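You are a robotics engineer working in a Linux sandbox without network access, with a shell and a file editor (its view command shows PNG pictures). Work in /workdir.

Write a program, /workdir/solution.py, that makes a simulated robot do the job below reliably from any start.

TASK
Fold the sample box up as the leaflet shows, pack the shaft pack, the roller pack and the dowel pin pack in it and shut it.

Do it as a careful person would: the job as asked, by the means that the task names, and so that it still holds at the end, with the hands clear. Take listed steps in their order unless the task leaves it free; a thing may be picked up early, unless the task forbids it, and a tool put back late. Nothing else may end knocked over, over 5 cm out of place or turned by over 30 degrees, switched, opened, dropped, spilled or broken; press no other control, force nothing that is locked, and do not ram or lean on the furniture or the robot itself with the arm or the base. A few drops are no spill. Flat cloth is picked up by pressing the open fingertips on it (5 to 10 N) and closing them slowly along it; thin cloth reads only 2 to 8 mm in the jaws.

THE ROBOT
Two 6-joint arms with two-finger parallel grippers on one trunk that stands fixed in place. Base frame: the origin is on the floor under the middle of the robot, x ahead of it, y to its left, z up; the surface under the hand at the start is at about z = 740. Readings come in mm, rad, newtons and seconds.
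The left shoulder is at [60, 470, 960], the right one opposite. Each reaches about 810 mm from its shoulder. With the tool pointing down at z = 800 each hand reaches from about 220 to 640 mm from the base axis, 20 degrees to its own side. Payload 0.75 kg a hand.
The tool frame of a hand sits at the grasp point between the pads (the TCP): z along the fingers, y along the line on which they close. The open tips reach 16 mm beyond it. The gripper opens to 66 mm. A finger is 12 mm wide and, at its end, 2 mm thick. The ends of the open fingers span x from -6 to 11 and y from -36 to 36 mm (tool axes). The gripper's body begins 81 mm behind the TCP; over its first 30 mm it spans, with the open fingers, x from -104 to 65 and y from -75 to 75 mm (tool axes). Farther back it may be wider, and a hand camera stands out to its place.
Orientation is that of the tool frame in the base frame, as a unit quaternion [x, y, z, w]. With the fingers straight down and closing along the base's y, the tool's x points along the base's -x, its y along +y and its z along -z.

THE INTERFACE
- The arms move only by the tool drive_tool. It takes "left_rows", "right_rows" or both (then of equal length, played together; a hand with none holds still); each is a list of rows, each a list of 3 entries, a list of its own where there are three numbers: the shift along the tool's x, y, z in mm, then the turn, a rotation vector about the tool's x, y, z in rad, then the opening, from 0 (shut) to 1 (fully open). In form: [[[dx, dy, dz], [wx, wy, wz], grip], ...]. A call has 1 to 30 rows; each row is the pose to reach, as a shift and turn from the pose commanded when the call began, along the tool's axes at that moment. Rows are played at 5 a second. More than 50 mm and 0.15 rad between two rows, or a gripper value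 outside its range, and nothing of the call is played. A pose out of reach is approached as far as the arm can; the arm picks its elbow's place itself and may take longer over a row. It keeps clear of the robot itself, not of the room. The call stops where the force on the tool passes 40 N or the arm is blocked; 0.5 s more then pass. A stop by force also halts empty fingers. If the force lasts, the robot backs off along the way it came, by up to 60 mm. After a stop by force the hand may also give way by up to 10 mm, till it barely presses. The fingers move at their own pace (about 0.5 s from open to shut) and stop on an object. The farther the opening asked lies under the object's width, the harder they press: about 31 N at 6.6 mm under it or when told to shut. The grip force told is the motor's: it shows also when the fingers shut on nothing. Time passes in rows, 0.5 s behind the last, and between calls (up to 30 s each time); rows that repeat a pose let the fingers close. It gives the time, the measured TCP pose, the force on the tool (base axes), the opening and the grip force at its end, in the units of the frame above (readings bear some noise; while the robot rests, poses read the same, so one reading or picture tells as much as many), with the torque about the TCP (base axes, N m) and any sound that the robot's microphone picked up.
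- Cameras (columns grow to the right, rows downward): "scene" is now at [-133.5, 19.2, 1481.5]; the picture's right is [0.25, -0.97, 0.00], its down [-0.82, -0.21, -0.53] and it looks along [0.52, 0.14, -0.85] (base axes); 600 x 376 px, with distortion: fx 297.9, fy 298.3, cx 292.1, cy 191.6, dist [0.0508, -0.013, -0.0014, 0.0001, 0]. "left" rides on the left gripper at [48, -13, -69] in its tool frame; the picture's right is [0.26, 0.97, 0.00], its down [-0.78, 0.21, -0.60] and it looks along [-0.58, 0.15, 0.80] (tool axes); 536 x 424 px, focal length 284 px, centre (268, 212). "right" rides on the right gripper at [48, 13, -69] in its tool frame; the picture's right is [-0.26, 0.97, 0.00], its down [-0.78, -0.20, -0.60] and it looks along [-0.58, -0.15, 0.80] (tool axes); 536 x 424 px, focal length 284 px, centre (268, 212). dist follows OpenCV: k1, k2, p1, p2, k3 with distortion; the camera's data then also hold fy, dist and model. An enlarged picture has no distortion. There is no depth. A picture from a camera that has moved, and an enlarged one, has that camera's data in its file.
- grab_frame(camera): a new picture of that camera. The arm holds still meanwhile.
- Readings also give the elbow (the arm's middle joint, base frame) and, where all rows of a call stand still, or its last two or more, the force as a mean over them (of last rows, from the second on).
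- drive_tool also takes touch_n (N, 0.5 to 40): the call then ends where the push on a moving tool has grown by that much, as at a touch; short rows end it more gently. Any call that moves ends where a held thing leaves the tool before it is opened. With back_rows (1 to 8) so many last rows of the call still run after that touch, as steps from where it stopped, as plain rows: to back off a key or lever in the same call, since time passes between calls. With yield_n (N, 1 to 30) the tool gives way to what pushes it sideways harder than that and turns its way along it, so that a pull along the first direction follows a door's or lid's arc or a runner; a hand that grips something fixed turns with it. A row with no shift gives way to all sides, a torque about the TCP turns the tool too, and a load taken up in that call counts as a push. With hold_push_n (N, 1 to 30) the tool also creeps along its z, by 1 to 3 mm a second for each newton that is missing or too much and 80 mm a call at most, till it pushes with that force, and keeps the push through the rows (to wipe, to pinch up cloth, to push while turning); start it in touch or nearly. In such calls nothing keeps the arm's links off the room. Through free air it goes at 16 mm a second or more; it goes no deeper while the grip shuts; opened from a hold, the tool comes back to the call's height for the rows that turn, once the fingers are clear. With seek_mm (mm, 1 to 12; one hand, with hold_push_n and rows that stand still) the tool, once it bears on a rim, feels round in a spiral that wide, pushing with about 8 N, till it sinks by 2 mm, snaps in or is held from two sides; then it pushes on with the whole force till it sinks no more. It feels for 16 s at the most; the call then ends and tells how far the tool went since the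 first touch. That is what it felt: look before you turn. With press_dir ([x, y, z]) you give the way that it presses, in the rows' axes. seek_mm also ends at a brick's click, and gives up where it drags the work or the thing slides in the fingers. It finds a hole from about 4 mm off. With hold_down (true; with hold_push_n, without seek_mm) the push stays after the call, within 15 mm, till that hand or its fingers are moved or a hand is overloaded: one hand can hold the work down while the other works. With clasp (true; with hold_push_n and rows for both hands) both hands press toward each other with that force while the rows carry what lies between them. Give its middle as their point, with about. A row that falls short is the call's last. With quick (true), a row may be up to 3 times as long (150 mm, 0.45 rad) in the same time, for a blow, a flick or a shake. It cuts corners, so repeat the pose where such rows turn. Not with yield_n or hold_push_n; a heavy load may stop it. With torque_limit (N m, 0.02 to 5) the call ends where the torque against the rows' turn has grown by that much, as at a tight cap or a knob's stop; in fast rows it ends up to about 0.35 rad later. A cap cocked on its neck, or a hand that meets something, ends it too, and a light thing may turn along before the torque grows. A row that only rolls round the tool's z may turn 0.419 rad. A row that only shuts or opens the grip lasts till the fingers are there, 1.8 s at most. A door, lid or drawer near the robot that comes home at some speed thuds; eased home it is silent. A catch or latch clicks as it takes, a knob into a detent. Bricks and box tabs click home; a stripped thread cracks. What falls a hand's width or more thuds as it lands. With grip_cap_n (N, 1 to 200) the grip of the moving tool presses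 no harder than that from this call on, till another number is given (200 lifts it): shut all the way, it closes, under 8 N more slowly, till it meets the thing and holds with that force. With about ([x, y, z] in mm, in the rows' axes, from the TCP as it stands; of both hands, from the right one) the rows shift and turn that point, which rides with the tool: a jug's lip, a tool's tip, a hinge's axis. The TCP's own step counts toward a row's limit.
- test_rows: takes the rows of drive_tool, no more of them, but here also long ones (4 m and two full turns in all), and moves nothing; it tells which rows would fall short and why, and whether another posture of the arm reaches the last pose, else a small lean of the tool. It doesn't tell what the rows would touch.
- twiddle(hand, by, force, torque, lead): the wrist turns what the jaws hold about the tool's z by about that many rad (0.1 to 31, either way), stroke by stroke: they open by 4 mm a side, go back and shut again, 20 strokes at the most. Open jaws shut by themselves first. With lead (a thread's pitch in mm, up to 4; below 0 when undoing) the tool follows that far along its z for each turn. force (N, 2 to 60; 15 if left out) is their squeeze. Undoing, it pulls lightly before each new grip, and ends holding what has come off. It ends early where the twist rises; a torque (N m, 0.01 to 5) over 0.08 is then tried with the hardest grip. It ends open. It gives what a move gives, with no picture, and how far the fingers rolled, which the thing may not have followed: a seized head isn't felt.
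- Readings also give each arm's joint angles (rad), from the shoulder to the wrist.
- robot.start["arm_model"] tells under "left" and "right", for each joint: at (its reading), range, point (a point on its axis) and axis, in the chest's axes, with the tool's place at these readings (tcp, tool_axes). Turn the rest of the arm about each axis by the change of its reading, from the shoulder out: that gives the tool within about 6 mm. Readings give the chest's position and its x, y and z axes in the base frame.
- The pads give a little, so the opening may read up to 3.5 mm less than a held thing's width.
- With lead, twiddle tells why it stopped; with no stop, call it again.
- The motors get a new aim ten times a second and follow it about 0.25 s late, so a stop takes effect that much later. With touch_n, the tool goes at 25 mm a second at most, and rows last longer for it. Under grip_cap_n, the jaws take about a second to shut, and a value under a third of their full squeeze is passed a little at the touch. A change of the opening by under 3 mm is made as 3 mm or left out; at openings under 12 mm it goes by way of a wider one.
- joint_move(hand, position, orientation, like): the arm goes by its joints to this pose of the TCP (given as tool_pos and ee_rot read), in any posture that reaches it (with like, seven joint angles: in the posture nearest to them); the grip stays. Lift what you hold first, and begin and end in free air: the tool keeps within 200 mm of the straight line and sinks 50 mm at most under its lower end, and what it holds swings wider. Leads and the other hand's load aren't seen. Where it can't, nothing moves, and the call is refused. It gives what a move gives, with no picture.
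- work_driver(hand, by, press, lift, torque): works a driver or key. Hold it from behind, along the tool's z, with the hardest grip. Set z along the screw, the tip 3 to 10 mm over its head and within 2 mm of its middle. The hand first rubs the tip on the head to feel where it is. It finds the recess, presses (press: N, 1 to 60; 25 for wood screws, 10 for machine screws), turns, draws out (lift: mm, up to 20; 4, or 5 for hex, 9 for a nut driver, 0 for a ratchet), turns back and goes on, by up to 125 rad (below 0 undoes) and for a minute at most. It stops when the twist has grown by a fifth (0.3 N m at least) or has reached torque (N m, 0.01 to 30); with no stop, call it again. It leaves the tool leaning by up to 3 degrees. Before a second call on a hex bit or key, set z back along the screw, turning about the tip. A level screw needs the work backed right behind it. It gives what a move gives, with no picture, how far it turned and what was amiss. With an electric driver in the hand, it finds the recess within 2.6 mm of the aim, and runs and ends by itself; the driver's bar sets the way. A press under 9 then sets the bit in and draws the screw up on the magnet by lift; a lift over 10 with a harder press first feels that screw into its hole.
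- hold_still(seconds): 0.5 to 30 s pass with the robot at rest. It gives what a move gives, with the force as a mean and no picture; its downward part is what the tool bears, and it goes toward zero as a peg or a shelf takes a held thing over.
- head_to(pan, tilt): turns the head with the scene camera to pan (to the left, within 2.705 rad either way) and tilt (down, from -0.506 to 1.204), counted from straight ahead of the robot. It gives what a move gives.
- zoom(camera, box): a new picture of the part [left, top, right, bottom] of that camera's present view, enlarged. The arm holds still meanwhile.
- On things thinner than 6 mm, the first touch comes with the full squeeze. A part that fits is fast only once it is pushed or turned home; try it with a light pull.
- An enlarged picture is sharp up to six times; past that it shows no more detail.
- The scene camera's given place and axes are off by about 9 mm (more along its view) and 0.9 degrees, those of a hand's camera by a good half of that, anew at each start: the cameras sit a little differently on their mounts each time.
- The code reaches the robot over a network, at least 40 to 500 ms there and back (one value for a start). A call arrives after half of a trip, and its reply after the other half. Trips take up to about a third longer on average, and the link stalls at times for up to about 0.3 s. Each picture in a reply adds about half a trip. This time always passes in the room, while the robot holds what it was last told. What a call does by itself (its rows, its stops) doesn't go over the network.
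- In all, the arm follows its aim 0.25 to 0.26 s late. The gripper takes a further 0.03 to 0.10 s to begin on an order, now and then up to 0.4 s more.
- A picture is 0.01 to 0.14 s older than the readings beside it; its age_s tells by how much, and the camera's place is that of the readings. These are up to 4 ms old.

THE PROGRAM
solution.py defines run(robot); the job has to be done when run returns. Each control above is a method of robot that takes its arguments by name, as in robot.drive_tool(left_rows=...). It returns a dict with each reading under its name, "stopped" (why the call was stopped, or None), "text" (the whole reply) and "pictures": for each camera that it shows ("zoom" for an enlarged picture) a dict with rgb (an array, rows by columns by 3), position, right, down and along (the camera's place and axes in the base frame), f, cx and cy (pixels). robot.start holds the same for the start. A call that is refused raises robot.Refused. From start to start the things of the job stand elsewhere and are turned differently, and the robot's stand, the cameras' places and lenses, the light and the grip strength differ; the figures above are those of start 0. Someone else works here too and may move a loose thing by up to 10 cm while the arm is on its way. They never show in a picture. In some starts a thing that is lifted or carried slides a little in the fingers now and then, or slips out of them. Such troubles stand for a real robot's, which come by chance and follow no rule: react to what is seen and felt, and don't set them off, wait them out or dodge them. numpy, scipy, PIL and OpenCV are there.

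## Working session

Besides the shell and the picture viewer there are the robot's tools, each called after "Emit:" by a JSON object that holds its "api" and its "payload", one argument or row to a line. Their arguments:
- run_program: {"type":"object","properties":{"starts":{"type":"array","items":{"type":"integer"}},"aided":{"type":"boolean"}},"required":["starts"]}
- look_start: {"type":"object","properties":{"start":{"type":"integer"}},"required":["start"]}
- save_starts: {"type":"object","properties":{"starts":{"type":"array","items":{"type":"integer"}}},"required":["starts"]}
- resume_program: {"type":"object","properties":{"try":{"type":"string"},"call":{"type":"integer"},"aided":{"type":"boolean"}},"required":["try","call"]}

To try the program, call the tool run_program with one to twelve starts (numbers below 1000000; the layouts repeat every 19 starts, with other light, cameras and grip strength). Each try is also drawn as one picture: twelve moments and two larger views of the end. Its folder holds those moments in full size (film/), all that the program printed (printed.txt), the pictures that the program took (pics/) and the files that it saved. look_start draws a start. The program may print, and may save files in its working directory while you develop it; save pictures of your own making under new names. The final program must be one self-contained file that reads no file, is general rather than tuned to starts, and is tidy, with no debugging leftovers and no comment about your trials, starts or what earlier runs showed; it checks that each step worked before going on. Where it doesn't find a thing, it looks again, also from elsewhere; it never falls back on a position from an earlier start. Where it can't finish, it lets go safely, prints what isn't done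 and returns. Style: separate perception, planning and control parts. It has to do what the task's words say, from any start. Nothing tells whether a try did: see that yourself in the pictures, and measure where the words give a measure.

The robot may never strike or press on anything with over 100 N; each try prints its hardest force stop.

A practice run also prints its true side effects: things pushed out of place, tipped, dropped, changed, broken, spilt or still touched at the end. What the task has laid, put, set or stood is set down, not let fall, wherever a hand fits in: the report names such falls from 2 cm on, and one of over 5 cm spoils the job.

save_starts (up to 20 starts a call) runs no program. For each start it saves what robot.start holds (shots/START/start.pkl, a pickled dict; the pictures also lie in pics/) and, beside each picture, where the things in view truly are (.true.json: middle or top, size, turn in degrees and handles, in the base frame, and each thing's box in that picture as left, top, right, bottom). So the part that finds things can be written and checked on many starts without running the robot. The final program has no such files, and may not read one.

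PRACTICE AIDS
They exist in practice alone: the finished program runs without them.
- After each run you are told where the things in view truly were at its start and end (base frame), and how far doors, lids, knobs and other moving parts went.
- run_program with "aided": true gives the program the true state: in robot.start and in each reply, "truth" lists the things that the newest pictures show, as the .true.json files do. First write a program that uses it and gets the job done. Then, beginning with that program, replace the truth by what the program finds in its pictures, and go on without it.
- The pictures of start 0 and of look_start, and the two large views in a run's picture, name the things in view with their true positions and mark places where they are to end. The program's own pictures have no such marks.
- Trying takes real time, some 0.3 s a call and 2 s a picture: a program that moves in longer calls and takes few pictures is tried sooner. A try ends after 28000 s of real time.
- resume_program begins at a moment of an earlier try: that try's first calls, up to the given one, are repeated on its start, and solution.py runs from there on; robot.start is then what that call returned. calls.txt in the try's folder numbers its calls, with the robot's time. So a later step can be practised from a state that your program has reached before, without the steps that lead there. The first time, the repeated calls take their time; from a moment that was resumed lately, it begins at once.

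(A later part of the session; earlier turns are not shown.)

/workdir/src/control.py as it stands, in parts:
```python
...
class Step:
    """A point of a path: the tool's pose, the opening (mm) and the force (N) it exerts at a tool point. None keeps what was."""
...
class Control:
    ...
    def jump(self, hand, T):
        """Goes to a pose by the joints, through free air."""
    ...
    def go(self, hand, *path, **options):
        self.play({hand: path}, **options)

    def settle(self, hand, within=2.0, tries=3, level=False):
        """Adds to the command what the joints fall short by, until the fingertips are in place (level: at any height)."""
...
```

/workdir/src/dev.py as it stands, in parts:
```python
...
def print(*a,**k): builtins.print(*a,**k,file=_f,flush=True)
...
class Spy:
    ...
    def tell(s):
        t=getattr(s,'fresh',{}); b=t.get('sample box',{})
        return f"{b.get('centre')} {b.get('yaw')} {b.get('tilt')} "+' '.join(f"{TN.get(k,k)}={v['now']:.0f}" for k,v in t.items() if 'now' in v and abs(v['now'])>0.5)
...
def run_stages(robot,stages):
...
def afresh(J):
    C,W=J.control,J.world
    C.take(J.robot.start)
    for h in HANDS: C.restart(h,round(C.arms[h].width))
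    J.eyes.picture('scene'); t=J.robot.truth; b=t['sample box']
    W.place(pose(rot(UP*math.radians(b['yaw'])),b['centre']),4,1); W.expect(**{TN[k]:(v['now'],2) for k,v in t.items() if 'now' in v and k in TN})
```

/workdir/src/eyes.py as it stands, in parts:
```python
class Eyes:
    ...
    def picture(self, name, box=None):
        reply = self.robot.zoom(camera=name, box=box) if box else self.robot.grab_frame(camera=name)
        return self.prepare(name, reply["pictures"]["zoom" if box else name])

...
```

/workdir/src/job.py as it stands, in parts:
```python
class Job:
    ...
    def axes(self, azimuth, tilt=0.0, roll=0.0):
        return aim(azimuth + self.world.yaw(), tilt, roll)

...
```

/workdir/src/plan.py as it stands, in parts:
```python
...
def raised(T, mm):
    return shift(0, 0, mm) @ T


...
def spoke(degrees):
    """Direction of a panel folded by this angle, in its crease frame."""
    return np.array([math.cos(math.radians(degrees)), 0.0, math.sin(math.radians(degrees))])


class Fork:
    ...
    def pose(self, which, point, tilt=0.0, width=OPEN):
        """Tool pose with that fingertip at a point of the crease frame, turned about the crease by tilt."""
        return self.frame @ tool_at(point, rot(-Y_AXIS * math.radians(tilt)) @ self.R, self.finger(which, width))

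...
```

View /workdir/m.png

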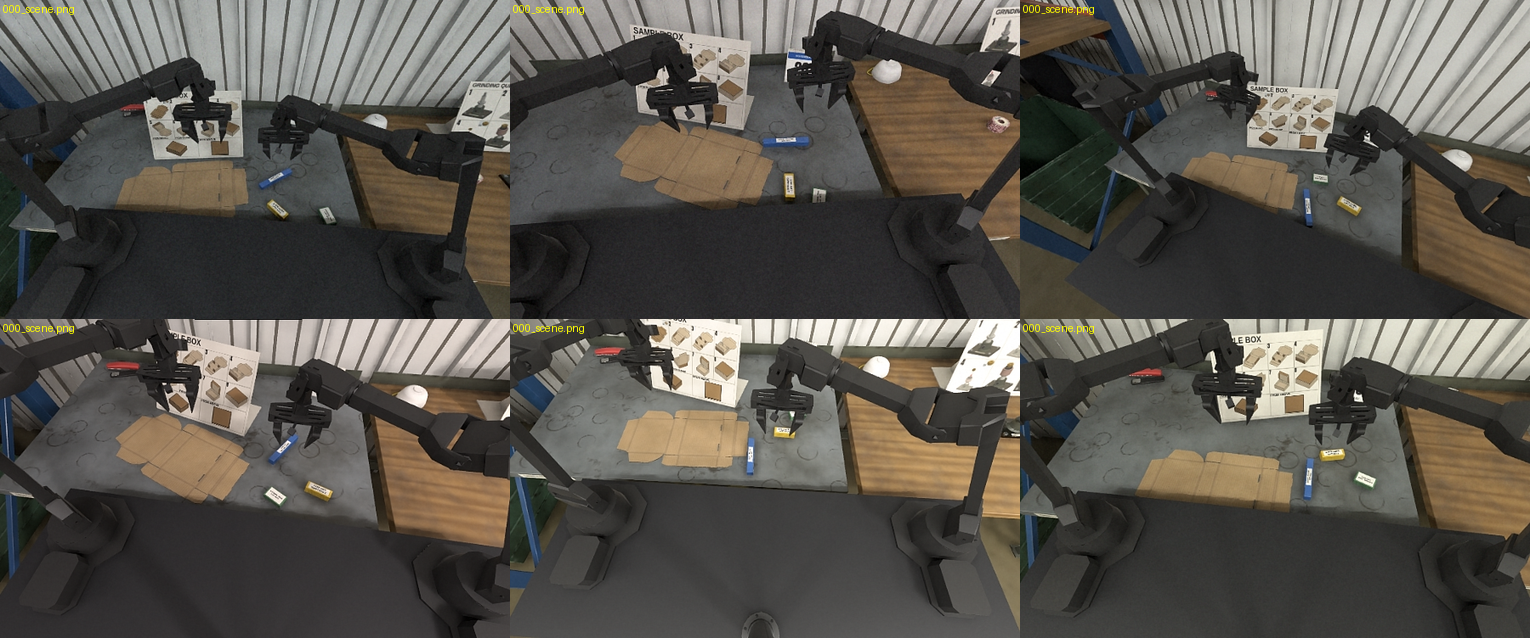

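```bash
cd /workdir && grep -n "grab_frame" runs/021_start10/calls.txt | tail -3; python3 - <<'E'
s=open('exp_head.py').read()
open('exp.py','w').write(s+'''
def unfold(J):
    W,C,E=J.world,J.control,J.eyes
    afresh(J)
    fork=J.fork('sideR',40,J.axes(-90,15))
    P=lambda a:fork.pose(-1,40*spoke(a)+4*spoke(a+90),0,0)
    C.jump('left',raised(P(130),80));C.go('left',Step(width=0),hold=2)
    for end in (60,30,5):
        C.go('left',raised(P(135),40),P(135));C.go('left',*[P(a) for a in np.linspace(135,end,10)],step=8,hold=1);C.settle('left');E.picture('left');print(J.robot.tell())
        C.go('left',*[P(a) for a in np.linspace(end,135,10)],step=8,hold=1);E.picture('left');print('rest',J.robot.tell())
def run(robot): run_stages(robot,[calib,drag,unfold])
''')
E
./mk exp.py 14 drag
```

```text
186:186 322.3 s grab_frame
188:188 328.1 s grab_frame
191:191 332.9 s grab_frame
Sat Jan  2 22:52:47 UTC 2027
resume runs/014_start10 call 41
```

```bash
cd /workdir && wc -l src/*.py exp*.py && cat mk dr
```

```text
  125 src/base.py
  171 src/control.py
   82 src/dev.py
   48 src/eyes.py
   81 src/job.py
   90 src/model.py
   95 src/plan.py
  261 src/vision.py
   33 exp.py
   22 exp_head.py
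   68 exp_lift.py
   48 exp_old18.py
   43 exp_sides.py
 1167 total
#!/usr/bin/env python3
"""mk exp.py [run-number stage]: builds solution.py (with a checkpoint embedded for resume_program)"""
import sys,glob,base64,zlib,pickle,subprocess,os
os.chdir('/workdir')
blob=None
if len(sys.argv)>2:
    f=glob.glob(f'runs/{int(sys.argv[2]):03d}_*/ck_{sys.argv[3]}.pkl'); f=[x for x in f if len(sys.argv)<5 or f'start{sys.argv[4]}/' in x][0]
    raw=open(f,'rb').read(); blob=base64.b64encode(zlib.compress(raw)).decode(); print('resume',os.path.dirname(f),'call',pickle.loads(raw)['n'])
parts=['base','model','vision','control','eyes','plan','job','dev']
src=''.join(open(f'src/{p}.py').read() for p in parts if os.path.exists(f'src/{p}.py'))+f'RESUME={blob!r}\n'+open(sys.argv[1]).read()
open('solution.py','w').write(src); compile(src,'solution.py','exec'); subprocess.run('date')
#!/bin/bash
cd /workdir; python3 dry.py "$@" | grep -v "^[a-z_0-9]*:[0-9]* go [a-z+]* {\('fing-[a-zA-Z]*': -\?[0-9],\? \?\)*}"
```

```bash
cd /workdir && cat src/base.py src/model.py src/control.py
```

```text
import math
import numpy as np
import cv2
from scipy.spatial.transform import Rotation

TABLE = 740.0
TIP, OPEN = 16.0, 66.0
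HANDS = ("left", "right")
UP = np.array([0.0, 0.0, 1.0])


def unit(v):
    v = np.asarray(v, float)
    return v / np.linalg.norm(v)


def pose(rotation=None, position=(0, 0, 0)):
    T = np.eye(4)
    if rotation is not None:
        T[:3, :3] = rotation
    T[:3, 3] = position
    return T


def inv(T):
    return pose(T[:3, :3].T, -T[:3, :3].T @ T[:3, 3])


def apply(T, points):
    return np.asarray(points, float) @ T[:3, :3].T + T[:3, 3]


def rot(vector):
    return cv2.Rodrigues(np.asarray(vector, float))[0]


def rotvec(R):
    return Rotation.from_matrix(R).as_rotvec()


def turn(axis, degrees, about=(0, 0, 0)):
    R = rot(unit(axis) * math.radians(degrees))
    about = np.asarray(about, float)
    return pose(R, about - R @ about)


def shift(*vector):
    return pose(None, np.ravel(vector))


def blend(A, B, t):
    R = A[:3, :3] @ rot(t * rotvec(A[:3, :3].T @ B[:3, :3]))
    return pose(R, (1 - t) * A[:3, 3] + t * B[:3, 3])


def gap(A, B):
    return np.linalg.norm(A[:3, 3] - B[:3, 3]), np.linalg.norm(rotvec(A[:3, :3].T @ B[:3, :3]))


def heading(degrees):
    return np.array([math.cos(math.radians(degrees)), math.sin(math.radians(degrees)), 0.0])


def aim(azimuth, tilt, roll=0.0):
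    """Tool axes: fingers lean by tilt from straight down toward azimuth; roll 0 has the camera underneath."""
    d = heading(azimuth)
    s, c = math.sin(math.radians(tilt)), math.cos(math.radians(tilt))
    z, x = d * s - UP * c, -d * c - UP * s
    return np.column_stack([x, np.cross(z, x), z]) @ rot([0, 0, math.radians(roll)])


def tool_at(point, R, tool_point=(0, 0, TIP)):
    return pose(R, np.asarray(point, float) - R @ np.asarray(tool_point, float))


SHOULDER = {"left": np.array([60.0, 470.0, 960.0]), "right": np.array([60.0, -470.0, 960.0])}
UPPER, FORE, WRIST, CRANK = 305.94, 300.0, 199.8, math.atan2(60, 300)
LIMITS = np.array([[-3.054, 3.054], [-1.815, 1.2217], [0.035, 3.106], [-3.054, 3.054], [-1.832, 2.199], [-3.054, 3.054]])
SIDE = {"left": -1.0, "right": 1.0}
X_AXIS, Y_AXIS = np.array([1.0, 0.0, 0.0]), np.array([0.0, 1.0, 0.0])


def joints_for(hand, T):
    """Elbow-up joint angles for a tool pose, or None where the wrist is out of reach."""
    w = T[:3, 3] - WRIST * T[:3, 2] - SHOULDER[hand]
    r, d = math.hypot(w[0], w[1]), np.linalg.norm(w)
    if not 80 < d < UPPER + FORE - 0.5:
        return None
    waist = math.atan2(w[1], w[0])
    upper = math.atan2(r, w[2]) - math.acos((UPPER ** 2 + d * d - FORE ** 2) / (2 * UPPER * d))
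    fore = math.atan2(r, w[2]) + math.acos((FORE ** 2 + d * d - UPPER ** 2) / (2 * FORE * d))
    M = (rot(UP * waist) @ rot(Y_AXIS * fore)).T @ T[:3, :3]
    pitch = math.acos(np.clip(M[2, 2], -1, 1))
    roll, twist = math.atan2(M[1, 2], M[0, 2]), math.atan2(M[2, 1], -M[2, 0])
    if abs(roll) > math.pi / 2 + 0.6:
        roll, pitch, twist = roll - math.copysign(math.pi, roll), -pitch, twist - math.copysign(math.pi, twist)
    s = SIDE[hand]
    return np.array([s * waist, upper - CRANK, fore - upper + CRANK, s * roll, pitch, s * twist])


def forward(hand, q):
    """The tool's pose, and a point and an axis for each joint."""
    s = SIDE[hand]
    R, p, points, axes = np.eye(3), SHOULDER[hand], [], []
    links = ((0, 0, 0), (59.5, 0, 300.0), (0, 0, FORE), (0, 0, 0), (0, 0, 0), (0, 0, WRIST))
    for angle, axis, link in zip(q, (UP * s, Y_AXIS, Y_AXIS, UP * s, Y_AXIS, UP * s), links):
        points.append(p)
        axes.append(R @ axis)
        R = R @ rot(axis * angle)
        p = p + R @ link
    return pose(R, p), np.array(points), np.array(axes)


def levers(hand, q, tool_point):
    """Joint torques (N m) per newton along x, y and z at a point of the tool."""
    T, points, axes = forward(hand, q)
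    return np.cross(axes, apply(T, tool_point) - points) / 1000


def margin(hand, T):
    """Smallest distance of any joint from its end (rad); negative where the pose can't be had."""
    q = joints_for(hand, T)
    if q is None:
        return -1.0
    return float(min((q - LIMITS[:, 0]).min(), (LIMITS[:, 1] - q).min(), q[2] - CRANK - 0.15))


CARD = 3.0
HALF_U, HALF_V, WALL = 96.5, 81.5, 53.0


class Panel:
    """A flat piece of the blank: outline (u, v) with a flag for each cut edge, and its crease."""

    def __init__(self, parent, crease, axis, outline, cut, mirror=(1, 1)):
        m = np.array(mirror, float)
        self.parent, self.outline, self.cut = parent, np.array(outline, float) * m, cut
        self.crease = np.append(np.array(crease, float) * m, CARD / 2)
        self.axis = np.append(np.array(axis, float) * m[::-1], 0.0)
        edges = np.roll(self.outline, -1, 0) - self.outline
        normals = np.column_stack([edges[:, 1], -edges[:, 0]]) / np.linalg.norm(edges, axis=1)[:, None]
        self.normals = normals * np.sign(normals[0] @ (self.outline[0] - self.outline.mean(0)))
        self.offsets = (self.normals * self.outline).sum(1)


def strip(u0, u1, v0, v1):
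    return [(-u0, v0), (u0, v0), (u1, v1), (-u1, v1)]


def make_panels():
    panels = {
        "base": Panel(None, (0, 0), (1, 0), strip(96.5, 96.5, -81.5, 81.5), "...."),
        "front": Panel("base", (0, -81.5), (-1, 0), strip(98, 98, -81.5, -134.5), ".c.c"),
        "top": Panel("front", (0, -134.5), (-1, 0), strip(93.5, 93.5, -134.5, -141.5), ".c.c"),
        "inner": Panel("top", (0, -141.5), (-1, 0), [(-93.4, -141.5), (93.4, -141.5), (91, -192), (71, -192), (35, -192),
                                                    (-35, -192), (-71, -192), (-91, -192)], ".cc.c.cc"),
        "back": Panel("base", (0, 81.5), (1, 0), strip(96.5, 96.5, 81.5, 134.5), ".c.c"),
        "lid": Panel("back", (0, 134.5), (1, 0), strip(92.3, 92.3, 134.5, 287.5), "...."),
        "flap": Panel("lid", (0, 287.5), (1, 0), strip(87, 75.5, 287.5, 332.5), ".ccc"),
    }
    ear = [(99.7, 78.5), (147.6, 78.5), (147.6, 119), (138, 138.2), (99.7, 138.2)]
    wing = [(92.3, 141.7), (100.7, 143), (109, 148.2), (119.2, 158.6), (137, 190.5), (137, 263.6), (92.3, 280.8)]
    for tag, s in (("R", 1), ("L", -1)):
        panels["side" + tag] = Panel("base", (96.5, 0), (0, -1), [(96.5, -78.5), (149.5, -78.5), (149.5, 78.5), (96.5, 78.5)], ".c..", (s, 1))
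        panels["earB" + tag] = Panel("side" + tag, (0, 78.5), (1, 0), ear, ".cccc", (s, 1))
        panels["earF" + tag] = Panel("side" + tag, (0, 78.5), (1, 0), ear, ".cccc", (s, -1))
        panels["wing" + tag] = Panel("lid", (92.3, 0), (0, -1), wing, "cccccc.", (s, 1))
        panels["tab" + tag] = Panel("inner", (0, -192), (-1, 0), [(35.6, -192), (70.6, -192), (69, -195), (37.2, -195)], "..c.", (s, 1))
    return panels


PANELS = make_panels()
SLOTS = [((s * 34.8, v), (s * 71.5, v), (0, n)) for s in (1, -1) for v, n in ((-72.5, -1), (-77.0, 1))] + \
        [((s * u, -73.7), (s * u, -75.8), (s * n, 0)) for s in (1, -1) for u, n in ((34.8, 1), (71.5, -1))]


def fold(angles):
    """Pose of every panel in the box frame for the given crease angles (degrees, 0 is flat)."""
    frames = {}
    for name, p in PANELS.items():
        T = np.eye(4) if p.parent is None else frames[p.parent]
        frames[name] = T @ turn(p.axis, angles[name], p.crease) if angles.get(name) else T
    return frames


def rim_samples(spacing=5.0):
    """Points along the cut edges: panel names, places (u, v), directions along the edge and outward normals."""
    names, rows = [], []
    lines = [("base", np.array(a), np.array(b), np.array(n, float)) for a, b, n in SLOTS]
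    for name, p in PANELS.items():
        lines += [(name, p.outline[i], p.outline[(i + 1) % len(p.outline)], p.normals[i]) for i, c in enumerate(p.cut) if c == "c"]
    for name, a, b, normal in lines:
        count = max(1, round(np.linalg.norm(b - a) / spacing))
        for t in (np.arange(count) + 0.5) / count:
            names.append(name)
            rows.append([a + t * (b - a), unit(b - a), normal])
    rows = np.pad(np.array(rows), ((0, 0), (0, 0), (0, 1)))
    return np.array(names), rows[:, 0], rows[:, 1], rows[:, 2]


RIM_PANEL, RIM_POINT, RIM_ALONG, RIM_OUT = rim_samples()
RIM_INDEX = np.array([list(PANELS).index(n) for n in RIM_PANEL])


def hidden_by_card(eye, points, owners, frames):
    hidden = np.zeros(len(points), bool)
    for name, p in PANELS.items():
        back = inv(frames[name])
        e, q = apply(back, eye), apply(back, points)
        for level in (0.2, CARD - 0.2):
            t = (level - e[2]) / np.where(np.abs(q[:, 2] - e[2]) < 1e-6, 1e-6, q[:, 2] - e[2])
            hit = e[:2] + t[:, None] * (q[:, :2] - e[:2])
            inside = (hit @ p.normals.T < p.offsets + 0.3).all(1)
            hidden |= inside & (t > 0) & (t < 0.998) & (owners != name)
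    return hidden


class Stopped(Exception):
    """A move ended early: a force stop, or a pose out of reach."""


STIFFNESS = np.array([43.0, 265.0, 227.0, 120.0, 120.0, 10.4])


class Step:
    """A point of a path: the tool's pose, the opening (mm) and the force (N) it exerts at a tool point. None keeps what was."""

    def __init__(self, pose=None, width=None, force=None, at=None):
        self.pose, self.width, self.force, self.at = pose, width, force, at

    def after(self, before):
        return Step(*(b if a is None else a for a, b in zip(vars(self).values(), vars(before).values())))

    def toward(self, other, t):
        force, at = ((1 - t) * np.asarray(a, float) + t * np.asarray(b, float) for a, b in ((self.force, other.force), (self.at, other.at)))
        return Step(blend(self.pose, other.pose, t), other.width, force, at)


def joints_near(hand, T, near):
    """Of the two wrist postures for a pose, the one nearer to the given joint angles."""
    q = joints_for(hand, T)
    if q is None:
        return None
    other = q * [1, 1, 1, 1, -1, 1] - np.array([0, 0, 0, 1, 0, 1]) * np.copysign(math.pi, q)
    return min((q, other), key=lambda c: np.abs(c - near)[3:].sum())


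def lag(q, way):
    """How far the joints rest from their command, by friction and weight, after moving this way (-1 to 1 each)."""
    upper, fore = UPPER * math.sin(q[1] + CRANK), FORE * math.sin(q[1] + q[2])
    hand = WRIST * (math.sin(q[1] + q[2]) * math.cos(q[4]) + math.cos(q[1] + q[2]) * math.sin(q[4]) * math.cos(q[3]))
    rising = np.array([-0.07, 0.38, -0.15, -0.30, -0.22, -0.22])
    falling = np.array([0.13, 2.05 + 0.004 * (upper + fore - 500), 0.75 + 0.0035 * (fore + hand - 300), 0.05, 0.25, 0.25])
    return np.radians(rising * (1 + way) + falling * (1 - way)) / 2


class Arm:
    """What is known of one arm: its readings and its last command."""

    def __init__(self, hand):
        self.hand = hand
        self.way, self.trim = np.zeros(6), np.zeros(6)
        self.q = self.read = self.width = self.force = self.command = self.step = self.wanted = self.driven = None

    def take(self, reply):
        h = self.hand
        self.q = np.delete(np.array(reply[h + "_joint angles"], float), 2)
        self.read = pose(forward(h, self.q)[0][:3, :3], reply[h + "_tool_pos"])
        self.width = reply[h + "_width"]
        self.force = np.array(reply.get(h + "_mean force", reply[h + "_ft_force"]))


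class Control:
    """Moves the hands along true poses, making up for joint offsets, friction and the joints' give."""

    def __init__(self, robot, world):
        self.robot, self.world = robot, world
        self.arms = {h: Arm(h) for h in HANDS}
        self.take(robot.start)
        for hand in HANDS:
            self.restart(hand, OPEN)

    def take(self, reply):
        self.reply = reply
        for arm in self.arms.values():
            arm.take(reply)

    def restart(self, hand, width):
        """Takes the measured pose for the commanded one, as the robot does after a stop."""
        arm = self.arms[hand]
        arm.command, arm.wanted, arm.driven, arm.trim = arm.read.copy(), arm.q.copy(), arm.q.copy(), np.zeros(6)
        arm.step = Step(self.tool(hand), width, np.zeros(3), (0, 0, TIP))

    def tool(self, hand):
        arm = self.arms[hand]
        return self.world.tool(hand, arm.q, arm.read)

    def goal(self, hand):
        return self.arms[hand].step.pose

    def miss(self, hand):
        """How far the fingertips are from where they should be."""
        return apply(self.tool(hand), (0, 0, TIP)) - apply(self.goal(hand), (0, 0, TIP))

    def readings_for(self, hand, T, near=None):
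        q = joints_for(hand, T) if near is None else joints_near(hand, T, near)
        if q is None:
            raise Stopped(f"the {hand} hand can't reach {np.round(T[:3, 3])}")
        return q - self.world.joint_error(hand, q)

    def jump(self, hand, T):
        """Goes to a pose by the joints, through free air."""
        arm = self.arms[hand]
        q = self.readings_for(hand, T)
        way = np.clip((q - arm.q) / 0.01, -1, 1)
        C = forward(hand, q - lag(q, way))[0]
        self.take(self.robot.joint_move(hand=hand, position=C[:3, 3].tolist(), like=np.insert(q, 2, 0).tolist(),
                                        orientation=Rotation.from_matrix(C[:3, :3]).as_quat().tolist()))
        arm.command, arm.wanted, arm.driven, arm.way, arm.trim = C, q, q, way, np.zeros(6)
        arm.step = Step(T, force=np.zeros(3)).after(arm.step)

    def go(self, hand, *path, **options):
        self.play({hand: path}, **options)

    def settle(self, hand, within=2.0, tries=3, level=False):
        """Adds to the command what the joints fall short by, until the fingertips are in place (level: at any height)."""
        arm = self.arms[hand]
        for _ in range(tries):
            miss = self.miss(hand) * (1, 1, not level)
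            if np.linalg.norm(miss) < within:
                break
            error = self.readings_for(hand, shift(-miss) @ self.tool(hand) if level else self.goal(hand), arm.q) - arm.q
            sticky = np.array([False, True, True, False, False, False])
            beyond = error * arm.way < 0
            clear = np.abs(error) > np.radians(np.where(sticky & beyond, 0.25, 0.05))
            arm.trim = arm.trim + error * (clear & ~(sticky & beyond))
            arm.way = np.where(clear, np.sign(error), arm.way)
            self.go(hand, Step(), hold=1, trimmed=True)

    def play(self, paths, step=30.0, spin=0.11, hold=0, trimmed=False, **options):
        """Plays paths (poses or Steps) for one hand or both; step and spin are the most that a row moves."""
        rows = self.rows(paths, step, spin, hold, trimmed)
        for first in range(0, len(next(iter(rows.values()))), 30):
            chunk = {h: r[first:first + 30] for h, r in rows.items()}
            arguments = {}
            for h, part in chunk.items():
                moves = [(inv(self.arms[h].command) @ row["command"], row["step"].width / OPEN) for row in part]
                arguments[h + "_rows"] = [[D[:3, 3].tolist(), rotvec(D[:3, :3]).tolist(), float(g)] for D, g in moves]
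            self.take(self.robot.drive_tool(**arguments, **options))
            for h, part in chunk.items():
                vars(self.arms[h]).update(part[-1])
            trouble = self.reply["stopped"] or next((v for k, v in self.reply.items() if "out of reach" in k), None)
            if trouble:
                for h in chunk:
                    self.restart(h, self.arms[h].step.width)
                raise Stopped(trouble)

    def rows(self, paths, step, spin, hold, trimmed):
        now = {h: self.arms[h].step for h in paths}
        dense = {h: [] for h in paths}
        for i in range(max(len(p) for p in paths.values())):
            entries = {h: p[min(i, len(p) - 1)] for h, p in paths.items()}
            then = {h: (e if isinstance(e, Step) else Step(e)).after(now[h]) for h, e in entries.items()}
            sizes = [(*gap(now[h].pose, then[h].pose), np.linalg.norm(np.subtract(now[h].force, then[h].force))) for h in paths]
            count = max(1, math.ceil(np.max(np.array(sizes) / (step, spin, 5.0)) - 1e-6))
            for h in paths:
                dense[h] += [now[h].toward(then[h], k / count) for k in range(1, count + 1)]
            now = then
        rows = {h: [] for h in paths}
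        for h in paths:
            arm = self.arms[h]
            q, last, way = arm.wanted, arm.driven, arm.way
            for k, s in enumerate(dense[h] + dense[h][-1:] * hold):
                q = self.readings_for(h, s.pose, q)
                trim = arm.trim * (1.0 if trimmed else max(0.0, 1 - (k + 1) / min(3, len(dense[h]))))
                driven = q + levers(h, q, s.at) @ s.force / STIFFNESS
                way = np.clip(way + (driven - last) / math.radians(0.08), -1, 1)
                rows[h].append(dict(command=forward(h, driven + trim - lag(q, way))[0], step=s, wanted=q, driven=driven, way=way, trim=trim))
                last = driven
        for h in paths:
            commands = [self.arms[h].command] + [row["command"] for row in rows[h]]
            if (np.array([gap(a, b) for a, b in zip(commands, commands[1:])]) > (48.0, 0.147)).any():
                if spin < 0.02:
                    raise Stopped(f"the {h} wrist would have to swing round")
                return self.rows(paths, step * 0.75, spin * 0.75, hold, trimmed)
        return rows
```

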